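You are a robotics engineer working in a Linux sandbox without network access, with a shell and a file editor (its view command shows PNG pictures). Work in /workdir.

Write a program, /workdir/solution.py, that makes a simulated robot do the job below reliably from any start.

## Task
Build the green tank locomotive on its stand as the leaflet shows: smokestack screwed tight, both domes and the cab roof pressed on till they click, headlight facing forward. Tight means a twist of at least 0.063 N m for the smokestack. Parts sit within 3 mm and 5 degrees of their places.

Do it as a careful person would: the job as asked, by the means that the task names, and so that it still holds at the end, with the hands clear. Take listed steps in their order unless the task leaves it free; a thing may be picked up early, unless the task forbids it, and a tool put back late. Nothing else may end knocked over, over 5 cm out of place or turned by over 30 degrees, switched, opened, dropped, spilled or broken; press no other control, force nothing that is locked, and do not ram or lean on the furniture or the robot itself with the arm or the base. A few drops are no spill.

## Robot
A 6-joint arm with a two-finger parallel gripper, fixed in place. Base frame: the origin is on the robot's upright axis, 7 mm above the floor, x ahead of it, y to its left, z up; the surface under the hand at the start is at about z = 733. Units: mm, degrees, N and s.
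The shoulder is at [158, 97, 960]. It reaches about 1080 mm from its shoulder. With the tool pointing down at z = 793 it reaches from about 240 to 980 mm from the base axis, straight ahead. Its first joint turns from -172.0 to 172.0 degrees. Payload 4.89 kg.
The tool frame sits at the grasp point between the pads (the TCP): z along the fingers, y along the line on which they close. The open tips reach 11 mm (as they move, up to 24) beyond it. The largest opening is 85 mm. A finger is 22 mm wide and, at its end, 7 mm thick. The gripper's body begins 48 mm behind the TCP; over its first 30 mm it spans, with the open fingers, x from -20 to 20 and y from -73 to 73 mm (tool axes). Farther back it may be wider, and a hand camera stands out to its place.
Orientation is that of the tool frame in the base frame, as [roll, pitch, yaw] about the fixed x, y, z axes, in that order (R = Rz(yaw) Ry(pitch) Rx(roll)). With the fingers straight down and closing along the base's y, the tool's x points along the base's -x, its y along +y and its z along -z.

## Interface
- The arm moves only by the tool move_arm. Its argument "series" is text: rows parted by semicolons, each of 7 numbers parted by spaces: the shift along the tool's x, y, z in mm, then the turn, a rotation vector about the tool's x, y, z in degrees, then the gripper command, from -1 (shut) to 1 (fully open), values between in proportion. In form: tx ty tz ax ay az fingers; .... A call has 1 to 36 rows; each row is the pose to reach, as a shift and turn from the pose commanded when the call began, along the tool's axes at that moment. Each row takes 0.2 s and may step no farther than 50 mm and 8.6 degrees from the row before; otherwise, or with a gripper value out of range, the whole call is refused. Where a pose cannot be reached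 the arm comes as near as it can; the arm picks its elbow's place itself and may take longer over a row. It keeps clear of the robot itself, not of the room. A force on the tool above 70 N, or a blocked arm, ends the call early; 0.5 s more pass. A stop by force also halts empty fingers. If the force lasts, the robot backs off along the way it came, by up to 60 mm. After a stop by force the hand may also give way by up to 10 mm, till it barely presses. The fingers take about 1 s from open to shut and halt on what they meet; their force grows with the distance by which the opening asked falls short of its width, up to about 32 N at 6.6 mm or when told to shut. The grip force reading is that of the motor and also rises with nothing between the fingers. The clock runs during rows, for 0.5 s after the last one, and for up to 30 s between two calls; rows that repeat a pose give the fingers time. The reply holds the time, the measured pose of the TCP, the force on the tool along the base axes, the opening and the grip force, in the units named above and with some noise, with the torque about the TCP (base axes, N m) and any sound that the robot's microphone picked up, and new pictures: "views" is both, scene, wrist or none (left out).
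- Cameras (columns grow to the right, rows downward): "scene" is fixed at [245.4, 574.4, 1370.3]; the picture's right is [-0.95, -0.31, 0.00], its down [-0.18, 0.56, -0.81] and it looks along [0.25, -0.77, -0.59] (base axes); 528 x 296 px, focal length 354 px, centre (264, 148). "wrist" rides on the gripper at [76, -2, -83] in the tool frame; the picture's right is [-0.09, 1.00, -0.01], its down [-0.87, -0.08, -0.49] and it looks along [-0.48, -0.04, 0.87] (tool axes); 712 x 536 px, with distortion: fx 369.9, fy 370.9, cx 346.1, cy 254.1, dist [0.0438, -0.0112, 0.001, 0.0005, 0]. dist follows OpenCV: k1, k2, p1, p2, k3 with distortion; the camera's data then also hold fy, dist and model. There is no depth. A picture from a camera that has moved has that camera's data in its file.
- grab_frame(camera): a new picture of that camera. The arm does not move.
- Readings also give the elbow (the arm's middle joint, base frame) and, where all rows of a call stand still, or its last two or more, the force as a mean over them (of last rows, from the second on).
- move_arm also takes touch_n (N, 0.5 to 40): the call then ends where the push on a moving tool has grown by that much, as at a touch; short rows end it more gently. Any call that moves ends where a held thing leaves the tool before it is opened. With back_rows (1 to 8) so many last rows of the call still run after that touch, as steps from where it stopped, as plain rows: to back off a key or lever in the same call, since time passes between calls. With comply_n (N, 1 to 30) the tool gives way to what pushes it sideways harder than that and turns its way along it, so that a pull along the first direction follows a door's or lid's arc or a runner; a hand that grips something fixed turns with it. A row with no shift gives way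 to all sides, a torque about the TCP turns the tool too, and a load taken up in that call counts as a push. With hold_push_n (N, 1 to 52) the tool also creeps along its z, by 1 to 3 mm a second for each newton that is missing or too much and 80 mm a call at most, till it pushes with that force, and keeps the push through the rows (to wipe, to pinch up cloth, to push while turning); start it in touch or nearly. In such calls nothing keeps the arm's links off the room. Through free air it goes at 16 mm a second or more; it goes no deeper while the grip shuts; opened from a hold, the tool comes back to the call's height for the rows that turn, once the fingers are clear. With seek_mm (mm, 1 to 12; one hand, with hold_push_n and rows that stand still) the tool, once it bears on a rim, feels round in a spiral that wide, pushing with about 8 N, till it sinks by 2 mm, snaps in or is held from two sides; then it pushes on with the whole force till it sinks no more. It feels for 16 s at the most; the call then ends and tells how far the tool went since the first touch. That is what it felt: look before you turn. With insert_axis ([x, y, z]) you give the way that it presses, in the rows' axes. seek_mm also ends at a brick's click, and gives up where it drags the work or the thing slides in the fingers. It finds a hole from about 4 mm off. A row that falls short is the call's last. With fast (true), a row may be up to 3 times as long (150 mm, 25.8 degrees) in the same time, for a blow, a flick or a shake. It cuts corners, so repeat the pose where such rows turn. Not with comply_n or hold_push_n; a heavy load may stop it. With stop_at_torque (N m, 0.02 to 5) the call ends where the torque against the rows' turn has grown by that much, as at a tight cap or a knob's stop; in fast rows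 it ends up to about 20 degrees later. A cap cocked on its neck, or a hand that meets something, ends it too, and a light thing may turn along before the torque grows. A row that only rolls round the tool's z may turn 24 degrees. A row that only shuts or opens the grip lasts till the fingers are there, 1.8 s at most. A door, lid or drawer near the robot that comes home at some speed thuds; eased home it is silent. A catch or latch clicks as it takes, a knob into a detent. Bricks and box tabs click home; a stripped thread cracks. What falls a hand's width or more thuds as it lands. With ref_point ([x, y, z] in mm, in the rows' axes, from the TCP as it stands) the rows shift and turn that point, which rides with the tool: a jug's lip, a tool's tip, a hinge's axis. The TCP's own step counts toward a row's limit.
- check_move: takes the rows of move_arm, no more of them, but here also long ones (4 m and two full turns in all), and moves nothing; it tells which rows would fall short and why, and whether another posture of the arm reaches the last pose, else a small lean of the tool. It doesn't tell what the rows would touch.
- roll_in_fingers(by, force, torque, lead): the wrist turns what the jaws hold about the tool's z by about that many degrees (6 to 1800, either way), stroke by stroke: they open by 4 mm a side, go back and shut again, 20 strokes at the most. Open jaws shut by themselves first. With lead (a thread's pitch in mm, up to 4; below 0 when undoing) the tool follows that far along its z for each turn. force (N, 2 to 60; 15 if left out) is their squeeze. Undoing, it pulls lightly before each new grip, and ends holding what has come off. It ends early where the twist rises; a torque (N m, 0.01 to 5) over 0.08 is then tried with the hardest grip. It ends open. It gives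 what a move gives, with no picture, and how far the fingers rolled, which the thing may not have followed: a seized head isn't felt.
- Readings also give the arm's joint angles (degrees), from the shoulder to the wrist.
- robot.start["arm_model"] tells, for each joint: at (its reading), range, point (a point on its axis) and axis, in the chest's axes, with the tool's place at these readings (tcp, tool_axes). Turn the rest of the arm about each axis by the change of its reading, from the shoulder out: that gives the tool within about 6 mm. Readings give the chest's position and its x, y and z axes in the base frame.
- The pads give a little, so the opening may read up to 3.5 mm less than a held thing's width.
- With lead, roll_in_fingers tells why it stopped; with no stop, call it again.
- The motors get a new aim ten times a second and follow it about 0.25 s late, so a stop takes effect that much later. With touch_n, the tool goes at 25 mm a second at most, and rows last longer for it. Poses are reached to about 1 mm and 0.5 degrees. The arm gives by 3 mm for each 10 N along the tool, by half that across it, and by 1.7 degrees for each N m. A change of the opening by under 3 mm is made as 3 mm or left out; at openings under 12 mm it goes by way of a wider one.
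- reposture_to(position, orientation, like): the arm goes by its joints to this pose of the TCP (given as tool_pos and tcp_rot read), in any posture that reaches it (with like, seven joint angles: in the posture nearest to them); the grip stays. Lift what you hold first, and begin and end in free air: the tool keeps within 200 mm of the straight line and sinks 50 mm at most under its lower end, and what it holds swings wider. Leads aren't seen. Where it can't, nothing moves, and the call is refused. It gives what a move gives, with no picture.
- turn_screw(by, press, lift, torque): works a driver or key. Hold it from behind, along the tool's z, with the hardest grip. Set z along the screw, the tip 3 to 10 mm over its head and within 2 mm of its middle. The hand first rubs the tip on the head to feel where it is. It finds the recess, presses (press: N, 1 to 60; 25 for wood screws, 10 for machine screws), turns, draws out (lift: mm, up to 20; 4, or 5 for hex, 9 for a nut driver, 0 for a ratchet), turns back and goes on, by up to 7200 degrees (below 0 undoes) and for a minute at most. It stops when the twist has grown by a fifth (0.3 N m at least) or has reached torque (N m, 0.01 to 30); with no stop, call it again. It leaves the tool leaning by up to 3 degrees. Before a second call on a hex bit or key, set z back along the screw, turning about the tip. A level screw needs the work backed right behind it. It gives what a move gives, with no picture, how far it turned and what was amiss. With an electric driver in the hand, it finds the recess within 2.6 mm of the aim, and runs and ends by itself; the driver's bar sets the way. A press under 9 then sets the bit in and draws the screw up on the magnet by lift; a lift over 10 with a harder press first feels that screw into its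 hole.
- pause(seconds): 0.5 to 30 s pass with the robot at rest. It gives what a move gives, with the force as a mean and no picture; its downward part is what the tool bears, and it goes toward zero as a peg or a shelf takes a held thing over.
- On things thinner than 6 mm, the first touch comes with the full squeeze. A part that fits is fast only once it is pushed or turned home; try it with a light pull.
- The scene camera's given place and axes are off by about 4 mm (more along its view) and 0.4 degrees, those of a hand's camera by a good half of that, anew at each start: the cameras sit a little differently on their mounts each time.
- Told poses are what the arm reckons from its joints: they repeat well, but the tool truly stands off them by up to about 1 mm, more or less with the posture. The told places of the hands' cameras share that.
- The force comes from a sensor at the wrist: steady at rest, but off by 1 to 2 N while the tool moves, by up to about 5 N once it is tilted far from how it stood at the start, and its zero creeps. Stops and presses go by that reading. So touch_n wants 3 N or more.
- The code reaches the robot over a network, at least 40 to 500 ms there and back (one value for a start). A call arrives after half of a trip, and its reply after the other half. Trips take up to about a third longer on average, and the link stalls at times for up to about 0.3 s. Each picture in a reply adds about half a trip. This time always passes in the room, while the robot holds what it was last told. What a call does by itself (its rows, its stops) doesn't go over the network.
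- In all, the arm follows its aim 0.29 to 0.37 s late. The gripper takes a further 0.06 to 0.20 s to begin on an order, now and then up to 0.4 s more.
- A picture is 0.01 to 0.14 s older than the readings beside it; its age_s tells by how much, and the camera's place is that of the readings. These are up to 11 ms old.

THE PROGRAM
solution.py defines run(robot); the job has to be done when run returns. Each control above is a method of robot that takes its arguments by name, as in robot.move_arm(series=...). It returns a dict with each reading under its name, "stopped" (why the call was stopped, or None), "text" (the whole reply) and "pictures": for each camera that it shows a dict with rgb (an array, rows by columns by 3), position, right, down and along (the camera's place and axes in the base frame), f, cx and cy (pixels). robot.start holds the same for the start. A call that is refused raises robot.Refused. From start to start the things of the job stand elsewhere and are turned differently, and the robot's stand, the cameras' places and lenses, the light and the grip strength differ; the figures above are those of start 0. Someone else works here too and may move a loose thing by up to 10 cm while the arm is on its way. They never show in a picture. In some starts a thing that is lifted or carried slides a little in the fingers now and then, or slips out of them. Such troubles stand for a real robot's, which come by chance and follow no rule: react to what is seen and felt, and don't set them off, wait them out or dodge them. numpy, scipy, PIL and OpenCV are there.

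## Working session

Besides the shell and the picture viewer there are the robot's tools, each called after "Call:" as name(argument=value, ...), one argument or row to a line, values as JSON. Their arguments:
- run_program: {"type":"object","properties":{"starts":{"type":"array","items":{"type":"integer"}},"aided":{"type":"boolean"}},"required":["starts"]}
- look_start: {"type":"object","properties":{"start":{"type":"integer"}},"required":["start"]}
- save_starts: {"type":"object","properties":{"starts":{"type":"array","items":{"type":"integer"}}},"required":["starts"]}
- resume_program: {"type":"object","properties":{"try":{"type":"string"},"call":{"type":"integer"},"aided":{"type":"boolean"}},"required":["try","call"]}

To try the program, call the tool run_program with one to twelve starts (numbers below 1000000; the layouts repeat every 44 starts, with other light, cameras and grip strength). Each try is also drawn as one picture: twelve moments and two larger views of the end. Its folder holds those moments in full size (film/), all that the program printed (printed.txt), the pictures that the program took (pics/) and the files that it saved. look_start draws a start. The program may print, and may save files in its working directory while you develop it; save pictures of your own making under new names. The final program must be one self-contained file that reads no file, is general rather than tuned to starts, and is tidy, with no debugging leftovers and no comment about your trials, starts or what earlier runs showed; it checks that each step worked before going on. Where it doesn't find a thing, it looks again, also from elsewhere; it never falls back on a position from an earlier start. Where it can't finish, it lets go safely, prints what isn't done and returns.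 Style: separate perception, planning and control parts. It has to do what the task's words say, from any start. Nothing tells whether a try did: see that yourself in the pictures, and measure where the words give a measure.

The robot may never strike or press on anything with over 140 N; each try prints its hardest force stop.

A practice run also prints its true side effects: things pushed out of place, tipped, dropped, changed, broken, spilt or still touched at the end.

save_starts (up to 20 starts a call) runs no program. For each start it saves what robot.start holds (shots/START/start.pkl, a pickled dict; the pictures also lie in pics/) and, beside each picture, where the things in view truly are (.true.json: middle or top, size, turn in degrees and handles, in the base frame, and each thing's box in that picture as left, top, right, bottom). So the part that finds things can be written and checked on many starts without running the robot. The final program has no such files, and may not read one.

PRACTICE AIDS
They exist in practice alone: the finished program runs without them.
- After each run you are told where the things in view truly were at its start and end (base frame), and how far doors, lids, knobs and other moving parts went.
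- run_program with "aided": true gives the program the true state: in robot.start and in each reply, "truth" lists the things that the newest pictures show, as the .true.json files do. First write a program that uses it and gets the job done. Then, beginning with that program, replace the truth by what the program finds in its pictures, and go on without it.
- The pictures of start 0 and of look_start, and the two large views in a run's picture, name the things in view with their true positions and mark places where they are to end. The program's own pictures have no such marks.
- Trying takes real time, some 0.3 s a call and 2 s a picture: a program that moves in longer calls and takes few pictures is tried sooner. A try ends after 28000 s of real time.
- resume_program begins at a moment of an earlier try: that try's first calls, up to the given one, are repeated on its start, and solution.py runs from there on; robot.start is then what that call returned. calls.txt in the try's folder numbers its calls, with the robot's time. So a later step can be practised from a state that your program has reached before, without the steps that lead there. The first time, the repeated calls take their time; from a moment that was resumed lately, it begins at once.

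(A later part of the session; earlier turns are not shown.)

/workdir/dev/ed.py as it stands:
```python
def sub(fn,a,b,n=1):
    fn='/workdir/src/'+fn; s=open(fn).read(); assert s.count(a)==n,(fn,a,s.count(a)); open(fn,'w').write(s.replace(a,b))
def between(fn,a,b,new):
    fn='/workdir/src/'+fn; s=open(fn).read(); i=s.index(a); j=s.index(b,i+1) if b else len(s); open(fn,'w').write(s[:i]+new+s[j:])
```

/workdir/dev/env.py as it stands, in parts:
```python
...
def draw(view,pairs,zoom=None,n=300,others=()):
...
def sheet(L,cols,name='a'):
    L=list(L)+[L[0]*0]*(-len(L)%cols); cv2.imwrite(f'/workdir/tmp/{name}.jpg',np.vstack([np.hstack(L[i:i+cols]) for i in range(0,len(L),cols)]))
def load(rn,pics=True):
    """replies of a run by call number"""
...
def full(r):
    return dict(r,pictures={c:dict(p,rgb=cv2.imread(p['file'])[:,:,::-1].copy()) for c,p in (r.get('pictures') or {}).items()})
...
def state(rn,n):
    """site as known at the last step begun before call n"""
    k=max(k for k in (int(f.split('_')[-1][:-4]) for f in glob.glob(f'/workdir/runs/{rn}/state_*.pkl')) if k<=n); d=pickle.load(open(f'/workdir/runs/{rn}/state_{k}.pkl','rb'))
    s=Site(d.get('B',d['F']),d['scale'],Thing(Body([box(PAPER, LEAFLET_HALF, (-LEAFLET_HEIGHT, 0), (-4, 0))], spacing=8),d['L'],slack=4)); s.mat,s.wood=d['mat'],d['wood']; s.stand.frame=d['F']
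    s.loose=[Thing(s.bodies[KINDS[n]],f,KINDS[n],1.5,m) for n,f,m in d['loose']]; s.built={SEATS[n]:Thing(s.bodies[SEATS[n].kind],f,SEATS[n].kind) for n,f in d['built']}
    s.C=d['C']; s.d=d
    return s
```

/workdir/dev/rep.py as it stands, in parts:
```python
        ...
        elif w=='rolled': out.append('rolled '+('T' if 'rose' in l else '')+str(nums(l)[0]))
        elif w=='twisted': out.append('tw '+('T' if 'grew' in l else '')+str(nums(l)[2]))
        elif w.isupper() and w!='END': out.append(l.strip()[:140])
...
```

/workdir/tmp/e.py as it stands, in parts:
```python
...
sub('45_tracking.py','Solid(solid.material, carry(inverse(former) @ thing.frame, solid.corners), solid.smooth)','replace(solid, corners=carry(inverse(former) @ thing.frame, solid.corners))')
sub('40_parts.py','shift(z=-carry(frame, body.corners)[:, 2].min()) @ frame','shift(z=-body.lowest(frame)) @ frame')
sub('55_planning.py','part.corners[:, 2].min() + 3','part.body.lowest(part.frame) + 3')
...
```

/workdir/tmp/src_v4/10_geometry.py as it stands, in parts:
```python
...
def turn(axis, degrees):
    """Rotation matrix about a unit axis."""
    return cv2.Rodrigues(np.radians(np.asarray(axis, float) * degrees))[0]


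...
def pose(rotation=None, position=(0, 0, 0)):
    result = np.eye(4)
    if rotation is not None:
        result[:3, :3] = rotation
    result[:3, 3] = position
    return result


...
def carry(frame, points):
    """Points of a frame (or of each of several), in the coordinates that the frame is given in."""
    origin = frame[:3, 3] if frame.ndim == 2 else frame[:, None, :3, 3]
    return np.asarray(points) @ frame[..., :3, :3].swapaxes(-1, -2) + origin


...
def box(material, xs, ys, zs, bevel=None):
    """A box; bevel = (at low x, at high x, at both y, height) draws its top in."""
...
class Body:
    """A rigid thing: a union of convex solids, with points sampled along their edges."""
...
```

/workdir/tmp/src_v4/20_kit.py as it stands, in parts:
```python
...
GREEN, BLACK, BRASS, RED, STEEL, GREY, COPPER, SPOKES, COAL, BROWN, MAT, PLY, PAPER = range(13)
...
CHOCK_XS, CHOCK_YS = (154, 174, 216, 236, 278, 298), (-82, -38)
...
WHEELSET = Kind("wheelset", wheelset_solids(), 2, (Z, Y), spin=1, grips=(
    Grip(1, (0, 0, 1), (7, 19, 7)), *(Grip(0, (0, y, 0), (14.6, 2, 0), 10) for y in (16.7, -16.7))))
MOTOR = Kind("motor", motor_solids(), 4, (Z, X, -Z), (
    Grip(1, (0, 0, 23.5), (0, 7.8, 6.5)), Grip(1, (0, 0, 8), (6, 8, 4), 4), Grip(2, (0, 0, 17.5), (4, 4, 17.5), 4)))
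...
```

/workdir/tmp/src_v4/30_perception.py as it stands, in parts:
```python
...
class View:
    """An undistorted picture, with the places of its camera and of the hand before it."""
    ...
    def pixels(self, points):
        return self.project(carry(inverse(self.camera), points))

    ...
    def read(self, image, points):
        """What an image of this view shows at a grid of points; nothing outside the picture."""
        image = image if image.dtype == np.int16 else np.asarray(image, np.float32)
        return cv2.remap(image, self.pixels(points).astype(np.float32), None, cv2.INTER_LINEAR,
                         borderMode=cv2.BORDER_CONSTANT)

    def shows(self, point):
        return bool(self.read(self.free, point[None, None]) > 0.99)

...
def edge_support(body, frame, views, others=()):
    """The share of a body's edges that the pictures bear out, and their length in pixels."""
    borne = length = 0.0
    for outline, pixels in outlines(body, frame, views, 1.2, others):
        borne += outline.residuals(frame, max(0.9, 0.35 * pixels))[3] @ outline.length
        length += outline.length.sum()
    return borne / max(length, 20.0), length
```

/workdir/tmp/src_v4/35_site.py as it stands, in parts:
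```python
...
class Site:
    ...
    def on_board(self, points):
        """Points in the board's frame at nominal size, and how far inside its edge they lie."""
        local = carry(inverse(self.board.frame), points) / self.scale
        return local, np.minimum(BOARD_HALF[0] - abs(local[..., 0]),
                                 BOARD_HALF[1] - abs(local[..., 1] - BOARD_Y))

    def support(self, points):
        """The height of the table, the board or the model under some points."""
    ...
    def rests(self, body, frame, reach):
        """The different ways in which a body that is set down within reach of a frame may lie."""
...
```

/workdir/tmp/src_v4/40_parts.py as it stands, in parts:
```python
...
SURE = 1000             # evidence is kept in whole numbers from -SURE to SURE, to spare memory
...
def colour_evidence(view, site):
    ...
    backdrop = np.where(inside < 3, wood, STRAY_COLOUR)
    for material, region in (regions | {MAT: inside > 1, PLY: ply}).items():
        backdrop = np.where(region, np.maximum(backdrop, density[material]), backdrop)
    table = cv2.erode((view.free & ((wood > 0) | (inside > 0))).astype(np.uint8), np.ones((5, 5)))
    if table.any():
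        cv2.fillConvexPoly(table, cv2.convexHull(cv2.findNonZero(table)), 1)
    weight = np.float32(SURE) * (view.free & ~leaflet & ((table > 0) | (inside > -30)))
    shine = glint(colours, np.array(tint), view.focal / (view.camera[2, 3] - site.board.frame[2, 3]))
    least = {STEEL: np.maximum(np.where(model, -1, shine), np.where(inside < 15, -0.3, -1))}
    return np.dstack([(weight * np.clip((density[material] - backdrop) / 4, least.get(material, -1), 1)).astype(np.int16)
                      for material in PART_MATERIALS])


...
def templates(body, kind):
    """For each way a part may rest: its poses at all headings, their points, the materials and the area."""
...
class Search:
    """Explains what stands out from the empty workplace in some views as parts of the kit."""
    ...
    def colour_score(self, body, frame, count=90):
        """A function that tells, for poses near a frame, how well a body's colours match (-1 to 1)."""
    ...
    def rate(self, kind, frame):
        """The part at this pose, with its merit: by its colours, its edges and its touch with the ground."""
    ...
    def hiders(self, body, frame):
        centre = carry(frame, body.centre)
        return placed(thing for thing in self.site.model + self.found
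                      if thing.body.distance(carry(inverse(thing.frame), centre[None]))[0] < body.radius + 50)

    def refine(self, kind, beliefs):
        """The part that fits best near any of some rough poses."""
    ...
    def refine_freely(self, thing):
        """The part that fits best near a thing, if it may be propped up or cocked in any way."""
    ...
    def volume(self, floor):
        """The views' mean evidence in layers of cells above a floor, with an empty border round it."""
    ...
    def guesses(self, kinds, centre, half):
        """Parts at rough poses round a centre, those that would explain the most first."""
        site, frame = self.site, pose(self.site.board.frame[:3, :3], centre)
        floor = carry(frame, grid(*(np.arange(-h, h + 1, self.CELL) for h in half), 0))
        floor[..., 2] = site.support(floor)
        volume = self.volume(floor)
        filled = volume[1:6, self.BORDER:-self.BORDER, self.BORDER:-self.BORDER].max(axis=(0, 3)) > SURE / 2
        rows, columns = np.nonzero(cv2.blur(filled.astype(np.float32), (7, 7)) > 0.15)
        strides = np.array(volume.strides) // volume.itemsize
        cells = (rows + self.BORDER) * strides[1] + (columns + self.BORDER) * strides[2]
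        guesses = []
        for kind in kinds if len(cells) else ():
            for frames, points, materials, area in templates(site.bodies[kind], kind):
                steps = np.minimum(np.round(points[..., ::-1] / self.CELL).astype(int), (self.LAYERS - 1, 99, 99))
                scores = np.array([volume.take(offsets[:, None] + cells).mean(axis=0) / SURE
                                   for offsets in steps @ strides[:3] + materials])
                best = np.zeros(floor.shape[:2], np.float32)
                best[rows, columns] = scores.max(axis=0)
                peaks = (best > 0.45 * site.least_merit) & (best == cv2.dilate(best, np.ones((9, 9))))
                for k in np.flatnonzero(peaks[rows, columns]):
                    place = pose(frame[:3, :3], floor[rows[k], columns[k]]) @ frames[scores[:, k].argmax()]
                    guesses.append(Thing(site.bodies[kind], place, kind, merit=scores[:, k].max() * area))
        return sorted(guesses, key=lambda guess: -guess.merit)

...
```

Call:
run_program(
  starts=[35,36,37,38,39,42,43],
)

```text
start 35: the program ran to its end; ended at 1481 s after 551 calls; force stops 0; side effects: none; picture: runs/042_start35/film.png
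truly, at the start (base frame, mm): red driving wheelset middle [440.0, -196.0, 763.0], turned -49.0 degrees; red driving wheelset middle [728.0, -197.0, 763.0], turned -72.0 degrees; red driving wheelset middle [539.0, -9.0, 763.0], turned -178.0 degrees; can motor middle [611.0, 35.0, 766.0], turned -173.0 degrees; cylinder block middle [644.0, -75.0, 759.0], turned -147.0 degrees; running board middle [478.0, -241.0, 760.0], turned 53.0 degrees; side tank middle [647.0, 21.0, 762.0], turned -90.0 degrees; side tank middle [827.0, -27.0, 762.0], turned 170.0 degrees; green boiler middle [512.0, -518.0, 772.0], turned 58.0 degrees; green cab middle [459.0, -605.0, 772.0], turned 73.0 degrees; coal bunker middle [442.0, -427.0, 762.0], turned -128.0 degrees; red headlight middle [476.0, -484.0, 756.0], turned 71.0 degrees; cab roof middle [272.0, -494.0, 756.0], turned -24.0 degrees; smokestack middle [342.0, -352.0, 756.0], turned -61.0 degrees; green sand dome middle [389.0, -330.0, 756.0], turned 63.0 degrees; locomotive frame stand middle [576.0, -314.0, 778.0], turned -122.0 degrees
truly, at the end (base frame, mm): red driving wheelset middle [559.0, -342.0, 781.0], turned -122.0 degrees; red driving wheelset middle [597.0, -281.0, 781.0], turned -122.0 degrees; red driving wheelset middle [578.0, -312.0, 781.0], turned -122.0 degrees; cylinder block middle [613.0, -255.0, 786.0], turned -122.0 degrees; running board middle [576.0, -315.0, 796.0], turned -122.0 degrees; side tank middle [555.0, -304.0, 814.0], turned -123.0 degrees; side tank middle [595.0, -329.0, 814.0], turned -120.0 degrees; green boiler middle [589.0, -293.0, 823.0], turned -122.0 degrees; green cab middle [546.0, -363.0, 823.0], turned 58.0 degrees; coal bunker middle [531.0, -388.0, 814.0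], turned -122.0 degrees; red headlight middle [619.0, -244.0, 845.0], turned -122.0 degrees; cab roof middle [546.0, -363.0, 849.0], turned 58.0 degrees; smokestack middle [609.0, -261.0, 850.0], turned 50.0 degrees; green sand dome middle [590.0, -291.0, 846.0], turned 76.0 degrees; brass steam dome middle [571.0, -321.0, 848.0], turned -19.0 degrees; locomotive frame stand middle [576.0, -315.0, 778.0], turned -122.0 degrees
The locomotive is built.

start 36: the program ran to its end; ended at 1525 s after 500 calls; force stops 0; side effects: none; picture: runs/042_start36/film.png
truly, at the start (base frame, mm): red driving wheelset middle [340.0, -431.0, 755.0], turned -13.0 degrees; red driving wheelset middle [555.0, -488.0, 755.0], turned -4.0 degrees; red driving wheelset middle [743.0, -342.0, 751.0], turned -130.0 degrees; can motor middle [722.0, -208.0, 758.0], turned -173.0 degrees; cylinder block middle [607.0, -253.0, 751.0], turned 33.0 degrees; running board middle [486.0, -227.0, 752.0], turned 39.0 degrees; side tank middle [635.0, -139.0, 754.0], turned -109.0 degrees; side tank middle [362.0, -306.0, 754.0], turned 158.0 degrees; green boiler middle [326.0, -642.0, 763.0], turned -107.0 degrees; green cab middle [96.0, -522.0, 761.0], turned 83.0 degrees; coal bunker middle [193.0, -521.0, 754.0], turned -15.0 degrees; red headlight middle [177.0, -679.0, 748.0], turned 17.0 degrees; cab roof middle [254.0, -471.0, 749.0], turned 157.0 degrees; smokestack middle [613.0, -493.0, 740.0], turned -158.0 degrees; green sand dome middle [273.0, -626.0, 749.0], turned -156.0 degrees; brass steam dome middle [134.0, -582.0, 751.0], turned 91.0 degrees
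truly, at the end (base frame, mm): red driving wheelset middle [447.0, -472.0, 771.0], turned 43.0 degrees; red driving wheelset middle [471.0, -449.0, 771.0], turned 43.0 degrees; red driving wheelset middle [495.0, -425.0, 771.0], turned -137.0 degrees; cylinder block middle [517.0, -405.0, 776.0], turned 43.0 degrees; running board middle [468.0, -451.0, 786.0], turned -136.0 degrees; side tank middle [452.0, -436.0, 803.0], turned -138.0 degrees; side tank middle [543.0, -242.0, 754.0], turned -120.0 degrees; green boiler middle [485.0, -435.0, 812.0], turned -137.0 degrees; green cab middle [316.0, -557.0, 763.0], turned 30.0 degrees; coal bunker middle [452.0, -310.0, 754.0], turned 60.0 degrees; cab roof middle [254.0, -471.0, 749.0], turned 157.0 degrees; smokestack middle [512.0, -410.0, 837.0], turned -111.0 degrees; green sand dome middle [273.0, -626.0, 749.0], turned -156.0 degrees; brass steam dome middle [134.0, -582.0, 751.0], turned 91.0 degrees; locomotive frame stand middle [468.0, -451.0, 769.0], turned -137.0 degrees; tank locomotive kit board middle [436.0, -417.0, 740.0], turned -136.0 degrees
Not done: the right side tank could not be put on: it has shifted in the fingers; still to be put on: right side tank, cab, coal bunker, sand dome, steam dome, cab roof, headlight.

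start 37: the program ran to its end; ended at 664 s after 237 calls; force stops 0; side effects: none; picture: runs/042_start37/film.png
truly, at the start (base frame, mm): red driving wheelset middle [726.0, -90.0, 771.0], turned 91.0 degrees; red driving wheelset middle [867.0, -64.0, 771.0], turned -154.0 degrees; red driving wheelset middle [770.0, 73.0, 771.0], turned -68.0 degrees; can motor middle [694.0, -25.0, 774.0], turned -105.0 degrees; cylinder block middle [535.0, -107.0, 763.0], turned 172.0 degrees; running board middle [555.0, -247.0, 768.0], turned 45.0 degrees; side tank middle [813.0, -60.0, 771.0], turned -112.0 degrees; side tank middle [611.0, -81.0, 771.0], turned 151.0 degrees; green boiler middle [695.0, -357.0, 780.0], turned -125.0 degrees; green cab middle [544.0, -582.0, 780.0], turned -168.0 degrees; coal bunker middle [428.0, -625.0, 762.0], turned -99.0 degrees; red headlight middle [663.0, -488.0, 756.0], turned -60.0 degrees; cab roof middle [418.0, -317.0, 765.0], turned 132.0 degrees; smokestack middle [487.0, -181.0, 761.0], turned 147.0 degrees; green sand dome middle [370.0, -397.0, 765.0], turned -21.0 degrees; brass steam dome middle [449.0, -377.0, 767.0], turned 34.0 degrees
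truly, at the end (base frame, mm): red driving wheelset middle [677.0, -261.0, 788.0], turned 55.0 degrees; red driving wheelset middle [657.0, -288.0, 788.0], turned -125.0 degrees; red driving wheelset middle [637.0, -317.0, 788.0], turned -125.0 degrees; can motor middle [647.0, -302.0, 808.0], turned -124.0 degrees; cylinder block middle [694.0, -237.0, 793.0], turned -125.0 degrees; running board middle [655.0, -292.0, 802.0], turned -125.0 degrees; side tank middle [635.0, -281.0, 820.0], turned -124.0 degrees; side tank middle [672.0, -306.0, 820.0], turned -125.0 degrees; green boiler middle [695.0, -357.0, 780.0], turned -125.0 degrees; green cab middle [544.0, -582.0, 780.0], turned -168.0 degrees; coal bunker middle [428.0, -625.0, 762.0], turned -99.0 degrees; red headlight middle [663.0, -488.0, 756.0], turned -60.0 degrees; cab roof middle [418.0, -317.0, 765.0], turned 132.0 degrees; smokestack middle [487.0, -181.0, 761.0], turned 147.0 degrees; brass steam dome middle [449.0, -377.0, 767.0], turned 34.0 degrees; locomotive frame stand middle [655.0, -291.0, 786.0], turned -125.0 degrees
Not done: the boiler could not be put on: the hand cannot get at it; still to be put on: boiler, cab, coal bunker, smokestack, sand dome, steam dome, cab roof, headlight.

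start 38: the program ran to its end; ended at 1305 s after 459 calls; force stops 0; side effects: none; picture: runs/042_start38/film.png
truly, at the start (base frame, mm): red driving wheelset middle [459.0, -294.0, 758.0], turned -49.0 degrees; red driving wheelset middle [278.0, -409.0, 758.0], turned -173.0 degrees; red driving wheelset middle [707.0, -460.0, 754.0], turned -113.0 degrees; can motor middle [530.0, -559.0, 761.0], turned 132.0 degrees; cylinder block middle [650.0, -392.0, 754.0], turned 19.0 degrees; running board middle [306.0, -495.0, 755.0], turned -143.0 degrees; side tank middle [587.0, -267.0, 758.0], turned -25.0 degrees; side tank middle [710.0, -398.0, 758.0], turned 81.0 degrees; green boiler middle [117.0, -787.0, 767.0], turned 139.0 degrees; green cab middle [217.0, -623.0, 767.0], turned -57.0 degrees; coal bunker middle [-16.0, -671.0, 757.0], turned -66.0 degrees; red headlight middle [231.0, -683.0, 751.0], turned 61.0 degrees; cab roof middle [141.0, -665.0, 752.0], turned -146.0 degrees; smokestack middle [132.0, -538.0, 752.0], turned -93.0 degrees; green sand dome middle [214.0, -832.0, 743.0], turned 48.0 degrees; brass steam dome middle [256.0, -763.0, 754.0], turned 167.0 degrees
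truly, at the end (base frame, mm): red driving wheelset middle [353.0, -587.0, 775.0], turned -143.0 degrees; red driving wheelset middle [409.0, -544.0, 775.0], turned -143.0 degrees; red driving wheelset middle [381.0, -566.0, 775.0], turned -143.0 degrees; cylinder block middle [433.0, -527.0, 780.0], turned 37.0 degrees; running board middle [377.0, -568.0, 790.0], turned -143.0 degrees; side tank middle [362.0, -551.0, 808.0], turned -145.0 degrees; side tank middle [389.0, -588.0, 808.0], turned 38.0 degrees; green boiler middle [397.0, -553.0, 817.0], turned -144.0 degrees; green cab middle [333.0, -602.0, 817.0], turned 37.0 degrees; coal bunker middle [309.0, -620.0, 808.0], turned -143.0 degrees; red headlight middle [442.0, -520.0, 839.0], turned -144.0 degrees; cab roof middle [333.0, -602.0, 842.0], turned -143.0 degrees; smokestack middle [427.0, -531.0, 843.0], turned -119.0 degrees; green sand dome middle [399.0, -552.0, 839.0], turned 118.0 degrees; brass steam dome middle [370.0, -572.0, 841.0], turned 168.0 degrees; locomotive frame stand middle [377.0, -568.0, 773.0], turned -143.0 degrees
The locomotive is built.

start 39: the program ran to its end; ended at 1303 s after 473 calls; force stops 0; side effects: none; picture: runs/042_start39/film.png
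truly, at the start (base frame, mm): red driving wheelset middle [543.0, -41.0, 757.0], turned 104.0 degrees; red driving wheelset middle [608.0, -27.0, 757.0], turned -55.0 degrees; red driving wheelset middle [629.0, -135.0, 757.0], turned -19.0 degrees; can motor middle [513.0, -98.0, 761.0], turned 165.0 degrees; cylinder block middle [381.0, -201.0, 749.0], turned 103.0 degrees; running board middle [426.0, -320.0, 754.0], turned -120.0 degrees; side tank middle [545.0, -176.0, 757.0], turned -115.0 degrees; side tank middle [661.0, 3.0, 757.0], turned 84.0 degrees; green boiler middle [410.0, -531.0, 766.0], turned 58.0 degrees; green cab middle [262.0, -519.0, 766.0], turned 92.0 degrees; coal bunker middle [230.0, -473.0, 756.0], turned -61.0 degrees; red headlight middle [322.0, -619.0, 750.0], turned -141.0 degrees; cab roof middle [229.0, -603.0, 751.0], turned 95.0 degrees; smokestack middle [465.0, -678.0, 742.0], turned 139.0 degrees; green sand dome middle [301.0, -383.0, 751.0], turned -118.0 degrees; brass steam dome middle [576.0, -431.0, 753.0], turned -30.0 degrees
truly, at the end (base frame, mm): red driving wheelset middle [512.0, -384.0, 775.0], turned 54.0 degrees; red driving wheelset middle [533.0, -355.0, 775.0], turned -126.0 degrees; red driving wheelset middle [554.0, -325.0, 775.0], turned -126.0 degrees; cylinder block middle [572.0, -300.0, 780.0], turned 54.0 degrees; running board middle [531.0, -358.0, 790.0], turned -126.0 degrees; side tank middle [548.0, -373.0, 808.0], turned -126.0 degrees; side tank middle [511.0, -345.0, 808.0], turned 54.0 degrees; green boiler middle [545.0, -337.0, 818.0], turned -127.0 degrees; green cab middle [498.0, -403.0, 818.0], turned 54.0 degrees; coal bunker middle [480.0, -427.0, 808.0], turned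 54.0 degrees; red headlight middle [579.0, -292.0, 839.0], turned -126.0 degrees; cab roof middle [498.0, -403.0, 843.0], turned 54.0 degrees; smokestack middle [568.0, -307.0, 844.0], turned 88.0 degrees; green sand dome middle [547.0, -335.0, 840.0], turned -53.0 degrees; brass steam dome middle [525.0, -364.0, 842.0], turned -11.0 degrees; locomotive frame stand middle [531.0, -358.0, 773.0], turned -126.0 degrees
The locomotive is built.

start 42: the program ran to its end; ended at 657 s after 286 calls; force stops 0; side effects: none; picture: runs/042_start42/film.png
truly, at the start (base frame, mm): red driving wheelset middle [551.0, -137.0, 771.0], turned 175.0 degrees; red driving wheelset middle [731.0, -156.0, 771.0], turned -26.0 degrees; red driving wheelset middle [586.0, -169.0, 771.0], turned 139.0 degrees; can motor middle [268.0, -281.0, 765.0], turned 166.0 degrees; cylinder block middle [183.0, -486.0, 767.0], turned -51.0 degrees; running board middle [385.0, -295.0, 768.0], turned -108.0 degrees; side tank middle [489.0, -159.0, 770.0], turned -52.0 degrees; side tank middle [754.0, -299.0, 754.0], turned -138.0 degrees; green boiler middle [361.0, -556.0, 779.0], turned -180.0 degrees; green cab middle [121.0, -523.0, 779.0], turned 179.0 degrees; coal bunker middle [634.0, -80.0, 770.0], turned 162.0 degrees; cab roof middle [200.0, -658.0, 762.0], turned 150.0 degrees; locomotive frame stand middle [468.0, -379.0, 785.0], turned -140.0 degrees; tank locomotive kit board middle [438.0, -344.0, 756.0], turned -140.0 degrees; tank locomotive leaflet middle [604.0, -602.0, 882.0], turned -138.0 degrees
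truly, at the end (base frame, mm): red driving wheelset middle [444.0, -398.0, 787.0], turned -140.0 degrees; red driving wheelset middle [495.0, -356.0, 787.0], turned -140.0 degrees; red driving wheelset middle [470.0, -378.0, 787.0], turned 40.0 degrees; can motor middle [268.0, -281.0, 765.0], turned 166.0 degrees; cylinder block middle [518.0, -337.0, 792.0], turned 40.0 degrees; running board middle [385.0, -295.0, 768.0], turned -108.0 degrees; side tank middle [489.0, -159.0, 770.0], turned -52.0 degrees; side tank middle [754.0, -299.0, 754.0], turned -138.0 degrees; green boiler middle [361.0, -556.0, 779.0], turned -180.0 degrees; green cab middle [121.0, -523.0, 779.0], turned 179.0 degrees; coal bunker middle [634.0, -80.0, 770.0], turned 162.0 degrees; red headlight middle [307.0, -434.0, 764.0], turned -79.0 degrees; cab roof middle [200.0, -658.0, 762.0], turned 150.0 degrees; smokestack middle [293.0, -624.0, 764.0], turned 154.0 degrees; brass steam dome middle [235.0, -604.0, 766.0], turned 37.0 degrees; locomotive frame stand middle [467.0, -380.0, 785.0], turned -140.0 degrees
Not done: the motor could not be put on: it was not found; still to be put on: motor, running board, left side tank, right side tank, boiler, cab, coal bunker, smokestack, sand dome, steam dome, cab roof, headlight.

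start 43: the program ran to its end; ended at 1458 s after 493 calls; force stops 0; side effects: none; picture: runs/042_start43/film.png
truly, at the start (base frame, mm): red driving wheelset middle [587.0, -243.0, 762.0], turned 176.0 degrees; red driving wheelset middle [670.0, -157.0, 762.0], turned -177.0 degrees; red driving wheelset middle [638.0, -240.0, 762.0], turned 107.0 degrees; can motor middle [554.0, -622.0, 765.0], turned 91.0 degrees; cylinder block middle [410.0, -382.0, 758.0], turned 97.0 degrees; running board middle [497.0, -402.0, 759.0], turned 37.0 degrees; side tank middle [499.0, -283.0, 761.0], turned -39.0 degrees; side tank middle [465.0, -311.0, 761.0], turned -179.0 degrees; green boiler middle [371.0, -560.0, 771.0], turned 106.0 degrees; green cab middle [207.0, -555.0, 771.0], turned -67.0 degrees; coal bunker middle [775.0, -261.0, 761.0], turned -106.0 degrees; cab roof middle [297.0, -449.0, 753.0], turned 29.0 degrees; green sand dome middle [407.0, -496.0, 756.0], turned 139.0 degrees; brass steam dome middle [303.0, -623.0, 758.0], turned -173.0 degrees
truly, at the end (base frame, mm): red driving wheelset middle [562.0, -492.0, 779.0], turned -137.0 degrees; red driving wheelset middle [613.0, -444.0, 779.0], turned -137.0 degrees; red driving wheelset middle [587.0, -468.0, 779.0], turned 43.0 degrees; cylinder block middle [636.0, -423.0, 784.0], turned 43.0 degrees; running board middle [584.0, -471.0, 794.0], turned -138.0 degrees; side tank middle [598.0, -489.0, 812.0], turned 43.0 degrees; side tank middle [567.0, -455.0, 812.0], turned 41.0 degrees; green boiler middle [603.0, -453.0, 822.0], turned -138.0 degrees; green cab middle [544.0, -508.0, 822.0], turned 42.0 degrees; coal bunker middle [521.0, -528.0,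 812.0], turned 42.0 degrees; red headlight middle [645.0, -416.0, 843.0], turned -138.0 degrees; cab roof middle [544.0, -508.0, 847.0], turned 42.0 degrees; smokestack middle [631.0, -428.0, 848.0], turned -71.0 degrees; green sand dome middle [605.0, -452.0, 844.0], turned 152.0 degrees; brass steam dome middle [578.0, -475.0, 846.0], turned -169.0 degrees; locomotive frame stand middle [584.0, -471.0, 777.0], turned -137.0 degrees
The locomotive is built.
```

```bash
cd /workdir && sed -i "s/str(nums(l)\[2\]))$/str(nums(l)[[1,3]]))/" dev/rep.py; python dev/rep.py 042 | cut -c1-520
```

```text
== 042_start35 calibrated 0.99 [-0.1  -0.15 -2.12] 0.61 END 551 1446.87 MB 394 cpu 217.89
  found 15
  front wheelset 0@68 : SETBACK it was not found
  front wheelset 1@108 : SETBACK it was not found
  front wheelset 2@153 : located 0.29 [179.84 -68.63  13.86] [-0.2   0.    0.98]
  smokestack 0@384 : regrasp | rolled 480.0 | tw [43.5 22.3] | rolled T358.0 | tw T[42.6 12.7]
  headlight 0@519 : heading [(0.36, 141), (0.0, 5), (0.2, 40), (0.0, 1)]
== 042_start36 calibrated 0.94 [-2.01  0.55 -1.22] 0.6 END 500 1498.02 MB 328 cpu 89.87
  cab 0@213 : located 0.36 [-337.79  216.97   20.59] [-0.15 -0.17  0.97] | regrasp
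  coal bunker 0@249 : SETBACK the arm fell short of its aim (stopped in row 7: the held thing left the tool; the commanded pose is now the measured one)
  smokestack 0@290 : regrasp | regrasp | rolled 480.0 | tw [21.5 22.3] | rolled 480.0 | tw [21.1 22.4] | rolled T63.0 | tw [18.9 22.4] | rolled T1.0 | tw T[32.4  7.4] | seated right side tank 0.79 2.48 0.34 718.06 | seated right side tank 0.32 2.55 0.45 1329.22 | REASSESS 0.45 0.36 [(0.73, array([4.2, 8.4])), (0.57, array([4.2, 8.4]))]
  right side tank 0@385 : undo coal bunker | SLID [ 2.  -3.8  6.7] [0.19, 0.28, 0.42] | SLID [-2.9  4.6 -4.4] [0.42, 0.55, 0.81] | undo cab | SETBACK it has shifted in the fingers
  right side tank 1@421 : SETBACK the arm fell short of its aim (stopped in row 10: the held thing left the tool; the commanded pose is now the measured one)
  right side tank 2@445 : SETBACK it has shifted in the fingers
  right side tank 3@466 : SETBACK it has shifted in the fingers
== 042_start37 calibrated 0.94 [-1.37 -1.96 -2.13] 0.66 END 237 619.17 MB 348 cpu 127.44
  boiler 0@191 : SETBACK the hand cannot get at it
  boiler 1@195 : SETBACK the hand cannot get at it
  boiler 2@208 : SETBACK the hand cannot get at it
  boiler 3@221 : SETBACK the hand cannot get at it
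== 042_start38 calibrated 0.97 [-1.59  0.37 -2.6 ] 0.72 END 459 1317.02 MB 379 cpu 79.75
  coal bunker 0@232 : regrasp
  smokestack 0@269 : regrasp | rolled 480.0 | tw [67.7 22.4] | rolled 480.0 | tw [67.4 22.5] | rolled T150.0 | tw T[68.1 11.7]
  headlight 0@427 : heading [(0.3, 88), (0.0, 1), (0.15, 12), (0.0, 1)]
== 042_start39 calibrated 0.99 [-0.11 -0.73  3.45] 0.69 END 473 1359.03 MB 374 cpu 83.16
  cab 0@213 : low [-0.1 0.5 7. ] [-0. -0.5 7.1] [ 1.8 -0.1 0.3]
  coal bunker 0@238 : SUNK [0.5 1.9 0.4] [0.23, 0.62, 0.74]
  smokestack 0@259 : regrasp | rolled 480.0 | tw [40.4 22.8] | rolled 480.0 | tw [42.8 22. ] | rolled T0.0 | tw T[47.1 11.6]
  sand dome 0@322 : SETBACK the arm fell short of its aim (stopped in row 15: the held thing left the tool; the commanded pose is now the measured one)
  headlight 0@442 : heading [(0.47, 206), (0.22, 88), (0.34, 102), (0.0, 60)]
== 042_start42 calibrated 0.93 [-2.74 -0.49 -4.11] 0.59 END 286 615.26 MB 384 cpu 162.09
  found 15
  middle wheelset 0@48 : model [-0.6 -0.5 -0. ] 0.6
  motor 0@108 : SETBACK it was not found
  motor 1@148 : SETBACK it was not found
  motor 2@193 : SETBACK it was not found
  motor 3@238 : SETBACK it was not found
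== 042_start43 calibrated 0.98 [-1.81  1.16 -4.96] 0.65 END 493 1453.4 MB 386 cpu 84.47
  boiler 0@192 : low [-0.2 -0.9 13.2] [-0.1 0.1 0.4]
  smokestack 0@258 : SETBACK it no longer lies where it was
  smokestack 1@262 : regrasp | SETBACK the arm fell short of its aim (stopped in row 21: the held thing left the tool; the commanded pose is now the measured one)
  smokestack 2@283 : regrasp | rolled 480.0 | tw [35.4 22. ] | rolled 480.0 | tw [35.9 22.5] | rolled T75.0 | tw T[35.7 19.1]
  headlight 0@447 : SETBACK it no longer lies where it was
  headlight 1@453 : heading [(0.47, 213), (0.25, 111), (0.37, 129), (0.11, 72)]
```

```bash
cd /workdir/dev && cat > t31.py <<'E'
from env import *
L=[]
for rn,kind,P in (('042_start42',MOTOR,(268,-281,765)),('042_start35',WHEELSET,(728,-197,763))):
    R=load(rn); s=state(rn,40); P=np.array(P,float); s.loose=[]
    V=[View(full(R[n]),correction=s.C) for n in [n for n in R if n and R[n].get('pictures')][:8]]
    S=Search(s,V); print(s.on_board(P), s.table, s.support(P[None]))
    G=[g for g in S.guesses(s.wanted,P,(60,60)) if np.linalg.norm(g.centre-P)<25]
    for g in G[:8]:
        f=S.refine(g.kind,s.rests(g.body,g.frame,5)); ff=S.refine_freely(f) if g.kind is kind else f
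        print(g.kind.name,round(g.merit),g.centre-P,g.frame[2,:3],'->',round(f.merit,2),f.centre-P,f.frame[2,:3],round(ff.merit,2))
    for v,e in zip(V,S.evidence):
        if v.shows(P):
            c=v.pixels(P); z=3; A=np.array([[z,0,100-c[0]*z],[0,z,100-c[1]*z]])
            L.append(np.vstack([cv2.warpAffine(np.ascontiguousarray(i).astype(np.uint8),A,(200,200),flags=cv2.INTER_CUBIC) for i in (v.rgb[:,:,::-1],(e[:,:,[STEEL,BLACK,BRASS]]/SURE+1)*127)]))
sheet(L,len(L))
E
python t31.py
```

```text
(array([-94.73, 219.1 ,   8.12]), np.float64(-14.102683694867238)) 748.9721275926834 [748.97]
(array([179.71, -69.09,  13.81]), np.float64(35.9146118364456)) 740.1023534604668 [749.3]
wheelset 247 [-1.    4.12  1.34] [ 0. -0.  1.] -> 0.21 [-0.43  0.62 -0.16] [-0.15 -0.01  0.99] 0.23
motor 118 [-0.99  4.12 -5.77] [ 1.  0. -0.] -> 0.09 [ 1.47  2.15 -4.4 ] [ 0.88 -0.46 -0.12] 0.09
smokestack 64 [13.94  5.53 -5.5 ] [ 1. -0. -0.] -> 0.0 [15.74  5.38 -5.75] [ 1. -0.  0.] 0.0
```

View /workdir/tmp/a.jpg

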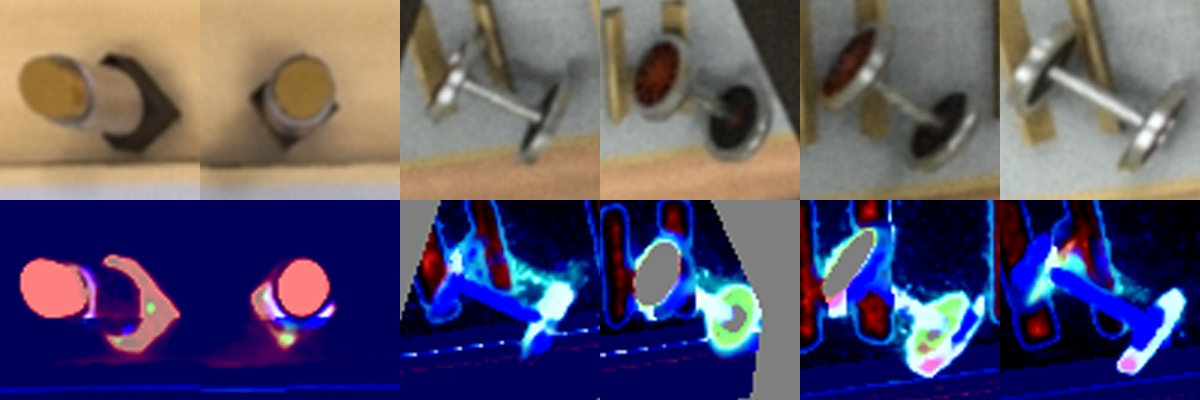

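```bash
cd /workdir/dev && python - <<'E'
from ed import sub
sub('40_parts.py','filled = volume[1:6,','filled = volume[1:13,')
E
cat >> t31.py <<'E'
f=S.refine(WHEELSET,s.rests(G[0].body,G[0].frame,5)); b=f.body
print(S.colour_score(b,f.frame,300)(f.frame[None]),edge_support(b,f.frame,V,S.hiders(b,f.frame)))
pts=carry(f.frame,b.wire); print([(pts[:,2]-s.support(pts+a)).min() for a in 2*np.array([X,-X,Y,-Y,0*X])])
sheet([draw(v,[(b,f.frame),(s.board.body,s.board.frame)],(Body([box(0,40,40,10)]),f.frame),350) for v in V if v.shows(P)],4)
E
python t31.py; sed -n 75,254p ../src/30_perception.py
```

```text
(array([-94.73, 219.1 ,   8.12]), np.float64(-14.102683694867238)) 748.9721275926834 [748.97]
(array([179.71, -69.09,  13.81]), np.float64(35.9146118364456)) 740.1023534604668 [749.3]
wheelset 247 [-1.    4.12  1.34] [ 0. -0.  1.] -> 0.21 [-0.43  0.62 -0.16] [-0.15 -0.01  0.99] 0.23
motor 118 [-0.99  4.12 -5.77] [ 1.  0. -0.] -> 0.09 [ 1.47  2.15 -4.4 ] [ 0.88 -0.46 -0.12] 0.09
smokestack 64 [13.94  5.53 -5.5 ] [ 1. -0. -0.] -> 0.0 [15.74  5.38 -5.75] [ 1. -0.  0.] 0.0
[0.69] (np.float64(0.6249699467419297), np.float64(1520.9954063133844))
[np.float64(-6.681318963225408), np.float64(-6.388484883622937), np.float64(-6.691427843558017), np.float64(-6.0268229770215385), np.float64(-6.606706161250827)]
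    def smooth(self):
        return cv2.GaussianBlur(self.rgb, (0, 0), 0.8)

    @property
    def brightness(self):
        return self.smooth.mean(axis=2)

    @property
    def warmth(self):
        """High on wood, near zero on the mat and on paper; beside it, where that can be told."""
        logs = np.log(self.smooth + 5)
        return np.dstack([logs[..., 0] - logs[..., 2], self.free & (self.brightness > 40)])


class Outline:
    """The edges that a body shows in a view, each with the picture's edges found across it."""

    STEP = 0.5

    def __init__(self, view, body, frame, reach, others=()):
        self.view = view
        self.choose_edges(body, frame, others)
        if len(self.points):
            self.search(reach)

    def choose_edges(self, body, frame, others):
        view = self.view
        ends, share, length, normals, sharp = body.edges
        to_camera = inverse(view.camera) @ frame
        eye = inverse(to_camera)[:3, 3]
        a, b = body.corners[ends[:, 0]], body.corners[ends[:, 1]]
        points = a + share[:, None] * (b - a)
        facing = (np.einsum("nkj,nj->nk", normals, eye - points) > 0).sum(axis=1)
        pixels = view.project(carry(to_camera, points))
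        index = np.flatnonzero(((facing == 1) | sharp & (facing == 2)) & view.inside(pixels))
        index = index[view.filled[tuple(pixels[index, ::-1].T.astype(int))]]
        rays = points[index] - eye
        distance = np.linalg.norm(rays, axis=1)
        across = np.cross(rays / distance[:, None], unit(b[index] - a[index]))
        seen_length = length[index] * np.linalg.norm(across, axis=1) * view.focal / distance
        across = unit(across) * (0.6 * distance / view.focal)[:, None]
        sides = unit(np.vstack([rays - across, rays + across]))
        depth, material, normal = (v.reshape(2, len(rays), *v.shape[1:]) for v in body.cast(eye, sides))
        depth = np.minimum(depth, 1e4)
        real = (material[0] != material[1]) | ((normal[0] * normal[1]).sum(axis=1) < 0.85)
        beside = sides.reshape(normal.shape) * depth[..., None] - rays
        adjoins = abs((beside * normal).sum(axis=2)) < np.where(sharp[index], 0.35, 0.75)
        adjoins &= abs(depth - distance) < 6
        real &= adjoins.any(axis=0) & (adjoins | (depth > distance - 0.5)).all(axis=0)
        real &= (material != COAL).all(axis=0)
        for other, place in (*view.hand, *others):
            into = inverse(place) @ frame
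            blocked = other.cast(carry(into, eye), sides @ into[:3, :3].T)[0].reshape(2, -1)
            real &= blocked.min(axis=0) > distance - 1.5
        self.index = index[real]
        self.points, self.pixels = points[self.index], pixels[self.index]
        self.materials, self.length = material[:, real], seen_length[real]
        along = unit(view.project(carry(to_camera, self.points + 0.1 * unit(b - a)[self.index])) - self.pixels)
        self.normals = np.column_stack([-along[:, 1], along[:, 0]])

    def search(self, reach):
        """Find the strongest colour steps within reach (pixels) of each edge point."""
        offsets = np.arange(-reach - 1.5, reach + 1.6, self.STEP)
        line = self.pixels[:, None] + offsets[:, None] * self.normals[:, None]
        along = (self.normals[:, ::-1] * (1, -1))[:, None]
        profile = sum(sample(self.view.rgb, line + k * along, cv2.INTER_CUBIC) for k in (-1.2, 0, 1.2)) / 3
        slope = np.linalg.norm(profile[:, 3:] - profile[:, :-3], axis=2)
        before, peak, after = slope[:, :-2], slope[:, 1:-1], slope[:, 2:]
        exact = offsets[2:-3] + self.STEP * (0.5 + 0.5 * (after - before) / np.maximum(2 * peak - before - after, 1e-3))
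        strength = peak ** 2 / (peak ** 2 + 12.0 ** 2) * (peak >= before) * (peak > after)
        strength *= np.sqrt(peak / (cv2.dilate(peak, np.ones((1, 15))) + 1e-3))
        best = np.argsort(-strength, axis=1)[:, :2 + round(reach / 3)]
        self.offsets = np.clip(np.take_along_axis(exact, best, 1), -50, 50)
        self.strength = np.take_along_axis(strength, best, 1)

    def residuals(self, frame, tolerance):
        """Points in the base frame, pixel errors, their gradients by the points, and support."""
        view = self.view
        points = carry(frame, self.points)
        local = carry(inverse(view.camera), points)
        moved = ((view.project(local) - self.pixels) * self.normals).sum(axis=1)
        errors = moved[:, None] - self.offsets
        support = self.strength * np.exp(-0.5 * (errors / tolerance) ** 2)
        pick = np.arange(len(points)), support.argmax(axis=1)
        sideways = self.normals * view.focal / local[:, 2:]
        gradient = np.column_stack([sideways, -(sideways * local[:, :2]).sum(axis=1) / local[:, 2]])
        return points, errors[pick], gradient @ view.camera[:3, :3].T, support[pick]


@dataclass
class Belief:
    """Where a body should be: a pose, and its spread (mm and degrees) along some axes."""
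    frame: np.ndarray
    spread: tuple = (6, 6, 6, 12, 12, 12)
    axes: np.ndarray = field(default_factory=lambda: AXES)

    def stiffness(self):
        weights = np.kron(np.eye(2), self.axes) / np.append(self.spread[:3], np.radians(self.spread[3:]))
        return weights @ weights.T


def outlines(body, frame, views, reach, others=()):
    """A body's outline in each view that shows it, searched within reach (mm), and that in pixels."""
    for view in views:
        distance = np.linalg.norm(carry(frame, body.centre) - view.camera[:3, 3])
        pixels = float(np.clip(reach * view.focal / distance, 2, 24))
        outline = Outline(view, body, frame, pixels, others)
        if len(outline.points) > 3:
            yield outline, pixels


def edge_weights(outline, support, tolerance):
    return support * outline.length / (5 * tolerance ** 2)


def fit_edges(body, belief, views, reaches, others=(), frame=None):
    """The pose at which a body's edges lie best on those in the pictures, coarse to fine."""
    frame = belief.frame if frame is None else frame
    stiffness = belief.stiffness()
    for reach in reaches:
        found = list(outlines(body, frame, views, reach, others))
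        for narrowing in (0.5, 0.4, 0.33):
            pivot = carry(frame, body.centre)
            normal, pull = stiffness.copy(), stiffness @ step_between(belief.frame, frame, body.centre)
            for outline, pixels in found:
                points, errors, gradient, support = outline.residuals(frame, narrowing * pixels)
                jacobian = np.hstack([gradient, np.cross(points - pivot, gradient)])
                weighted = jacobian.T * edge_weights(outline, support, narrowing * pixels)
                normal += weighted @ jacobian
                pull += weighted @ errors
            frame = nudged(frame, -np.linalg.solve(normal, pull), pivot)
    return frame


def edge_score(body, frame, views, reach, others=()):
    """A function that tells, for poses within reach of a frame, the share of a body's edges that lie on edges."""
    tables = []
    for outline, pixels in outlines(body, frame, views, reach, others):
        steps = np.arange(-40, 41) * pixels / 36
        nearness = np.exp(-0.5 * ((steps[:, None, None] - outline.offsets) / max(1.0, pixels / 16)) ** 2)
        tables.append((outline, 36 / pixels, (nearness * outline.strength).max(axis=2)))

    def score(frames):
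        borne, length = np.zeros(len(frames)), 1.0
        for outline, fineness, support in tables:
            view = outline.view
            moved = view.project(carry(inverse(view.camera) @ frames, outline.points)) - outline.pixels
            rows = np.clip(np.round((moved * outline.normals).sum(axis=2) * fineness), -40, 40).astype(int) + 40
            borne += np.take_along_axis(support, rows, 0) @ outline.length
            length += outline.length.sum()
        return borne / length

    return score


def best_pose(body, belief, score, rounds, count):
    """The pose near a belief that scores best, and its score."""
    centre, spread = carry(belief.frame, body.centre), np.array(belief.spread)

    def moved(trials):
        return poses(centre + trials[:, :3], trials[:, 3:]) @ shift(*-centre) @ belief.frame

    best, value = climb(lambda t: score(moved(t)) - 0.004 * ((t / spread) ** 2).sum(axis=1), spread, rounds, count)
    return moved(best[None])[0], value


def sideways_shift(body, frame, view, reach):
    """The shift across the line of sight, within reach, that puts most of a body's edges on edges."""
    across = swing(Z, carry(frame, body.centre) - view.camera[:3, 3])
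    shifts = grid(*[np.linspace(-reach, reach, 25)] * 2, 0).reshape(-1, 3) @ across.T
    return shifts[edge_score(body, frame, [view], reach)(poses(shifts, 0 * shifts) @ frame).argmax()]


def edge_support(body, frame, views, others=()):
    """The share of a body's edges that the pictures bear out, and their length in pixels."""
    borne = length = 0.0
    for outline, pixels in outlines(body, frame, views, 1.2, others):
        borne += outline.residuals(frame, max(0.9, 0.35 * pixels))[3] @ outline.length
        length += outline.length.sum()
    return borne / max(length, 20.0), length
```

View /workdir/tmp/a.jpg

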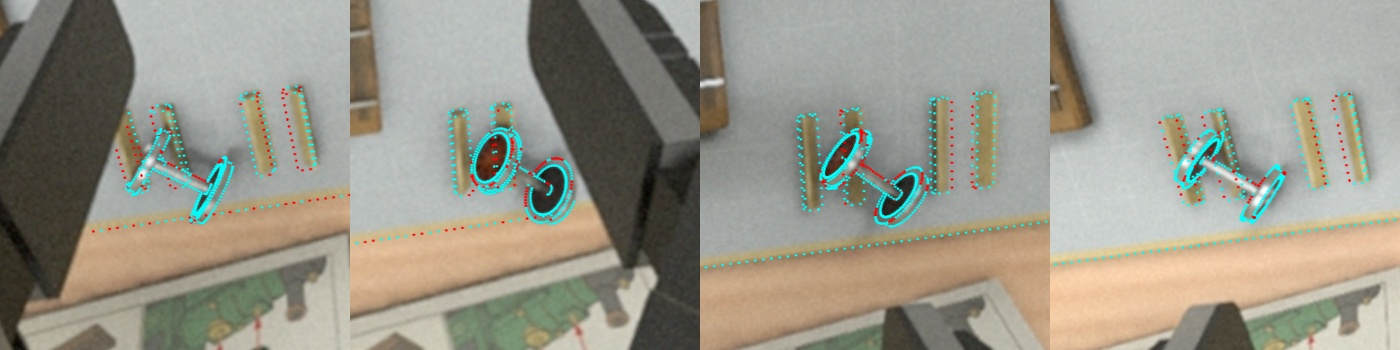

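```bash
cd /workdir/dev && python - <<'E'
from ed import sub
sub('40_parts.py','np.where(inside < 15, -0.3, -1)','np.where(inside < 15, 0, -1)')
E
python t31.py | head -6; cat > t32.py <<'E'
from env import *
def layouts():
    D={}
    for f in sorted(glob.glob('/workdir/runs/0[2-9]*/state_*.pkl')):
        rn=f.split('/')[-2]; n=int(f.split('_')[-1][:-4])
        if 25<n<45 and pickle.load(open(f,'rb'))['t']<130: D[int(rn.split('start')[1])]=(rn,n)
    return D
if __name__=='__main__':
  D=layouts(); print(sorted(D))
  for st,(rn,n) in sorted(D.items()):
    s=state(rn,n)
    for t in s.loose:
        p=s.on_board(carry(t.frame,t.body.wire))[0]
        on=(abs(p[:,:1]-CHOCK_XS).min(axis=1)<3.5)&(p[:,1]>-81.5)&(p[:,1]<-38.5)
        if on.any(): print(st,t.kind.name,round(t.merit,2),s.on_board(t.centre)[0],'lowest over chock',p[on,2].min().round(1),'lowest',p[:,2].min().round(1))
E
python t32.py
```

```text
(array([-94.73, 219.1 ,   8.12]), np.float64(-14.102683694867238)) 748.9721275926834 [748.97]
(array([179.71, -69.09,  13.81]), np.float64(35.9146118364456)) 740.1023534604668 [749.3]
wheelset 252 [-1.    4.12  1.34] [ 0. -0.  1.] -> 0.21 [-0.44  0.6  -0.15] [ 0.61 -0.01  0.79] 0.21
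motor 118 [-0.99  4.12 -5.77] [ 1.  0. -0.] -> 0.09 [ 1.47  2.15 -4.4 ] [ 0.88 -0.46 -0.12] 0.09
smokestack 64 [13.94  5.53 -5.5 ] [ 1. -0. -0.] -> 0.0 [15.74  5.38 -5.75] [ 1. -0.  0.] 0.0
[0.7] (np.float64(0.6263801832489218), np.float64(1486.780073201252))
[0, 1, 2, 3, 4, 5, 6, 7, 8, 9, 10, 11, 12, 13, 14, 15, 16, 17, 18, 19, 20, 21, 22, 23, 24, 25, 26, 27, 28, 29, 30, 31, 35, 36, 37, 38, 39, 42, 43]
11 wheelset 0.45 [286.23 -92.31  13.76] lowest over chock 0.1 lowest -1.6
14 wheelset 0.49 [298.56 -26.63  13.93] lowest over chock 15.8 lowest -1.4
15 wheelset 0.45 [170.46 -90.91  14.2 ] lowest over chock 5.5 lowest -1.0
20 side tank 0.72 [272.58 -87.44  14.13] lowest over chock -0.4 lowest -0.6
21 wheelset 0.5 [128.7  -83.48  13.84] lowest over chock 5.7 lowest -1.4
28 wheelset 0.55 [249.05 -93.02  14.51] lowest over chock 3.1 lowest -0.8
```

```bash
cd /workdir/dev && grep -n "board_solids\|CHOCK\|site.board\b\|self.board\b" ../src/*.py | grep -v "board.frame\|board.centre"; python - <<'E'
from env import *
rn='042_start42'; P=np.array((268,-281,765.))
R=load(rn); s=state(rn,40); s.loose=[]
V=[View(full(R[n]),correction=s.C) for n in [n for n in R if n and R[n].get('pictures')][:8]]
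S=Search(s,V); b=s.bodies[MOTOR]; F=pose(turn(Z,166),(268,-281,s.table))
print('rate',S.rate(MOTOR,F).merit,S.colour_score(b,F,300)(F[None]),edge_support(b,F,V))
f=S.refine(MOTOR,s.rests(b,F,5)); print(f.merit,f.centre,S.colour_score(b,f.frame,300)(f.frame[None]),edge_support(b,f.frame,V))
fr,pts,m,a=templates(b,MOTOR)[0]; print(np.bincount(m))
for v,e in zip(V,S.evidence):
    q=pts[0]+F[:3,3]; val=v.read(e,q[None])[0][np.arange(len(m)),m]/SURE; print(v.shows(P),[val[m==k].mean().round(2) for k in np.unique(m)])
E
```

```text
../src/20_kit.py:11:CHOCK_XS, CHOCK_YS = (154, 174, 216, 236, 278, 298), (-82, -38)
../src/20_kit.py:36:def board_solids():
../src/20_kit.py:39:            *(box(PLY, span(x, 4), CHOCK_YS, (0, 5)) for x in CHOCK_XS)]
../src/20_kit.py:69:def running_board_solids():
../src/20_kit.py:179:RUNNING_BOARD = Kind("running board", running_board_solids(), 1, (Z, -Z, Y, -Y), tuple(
../src/35_site.py:56:        self.board = Thing(Body(board_solids(), scale, spacing=4), frame)
../src/35_site.py:74:        return [self.board, self.leaflet, *self.model, *self.loose]
../src/35_site.py:91:        for thing in (self.board, *self.model):
../src/40_parts.py:57:    ply = view.cover(placed([site.board]), 2, PLY) | (abs(inside + 2) < BOARD_RIM + 5)
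rate 0.29740599123521655 [0.27] (np.float64(0.57828915737936), np.float64(417.9712311662752))
0.4172744522692828 [ 267.2  -281.14  765.18] [0.31] (np.float64(0.7460420314534126), np.float64(418.6996985048878))
[ 0 32 38  0 45]
False [np.float64(0.0), np.float64(0.0), np.float64(0.0)]
True [np.float64(-0.37), np.float64(0.86), np.float64(0.07)]
True [np.float64(-0.55), np.float64(0.6), np.float64(0.36)]
False [np.float64(0.0), np.float64(0.0), np.float64(0.0)]
False [np.float64(0.0), np.float64(0.0), np.float64(0.0)]
False [np.float64(0.0), np.float64(0.0), np.float64(0.0)]
False [np.float64(0.0), np.float64(0.0), np.float64(0.0)]
False [np.float64(0.0), np.float64(0.0), np.float64(0.0)]
```

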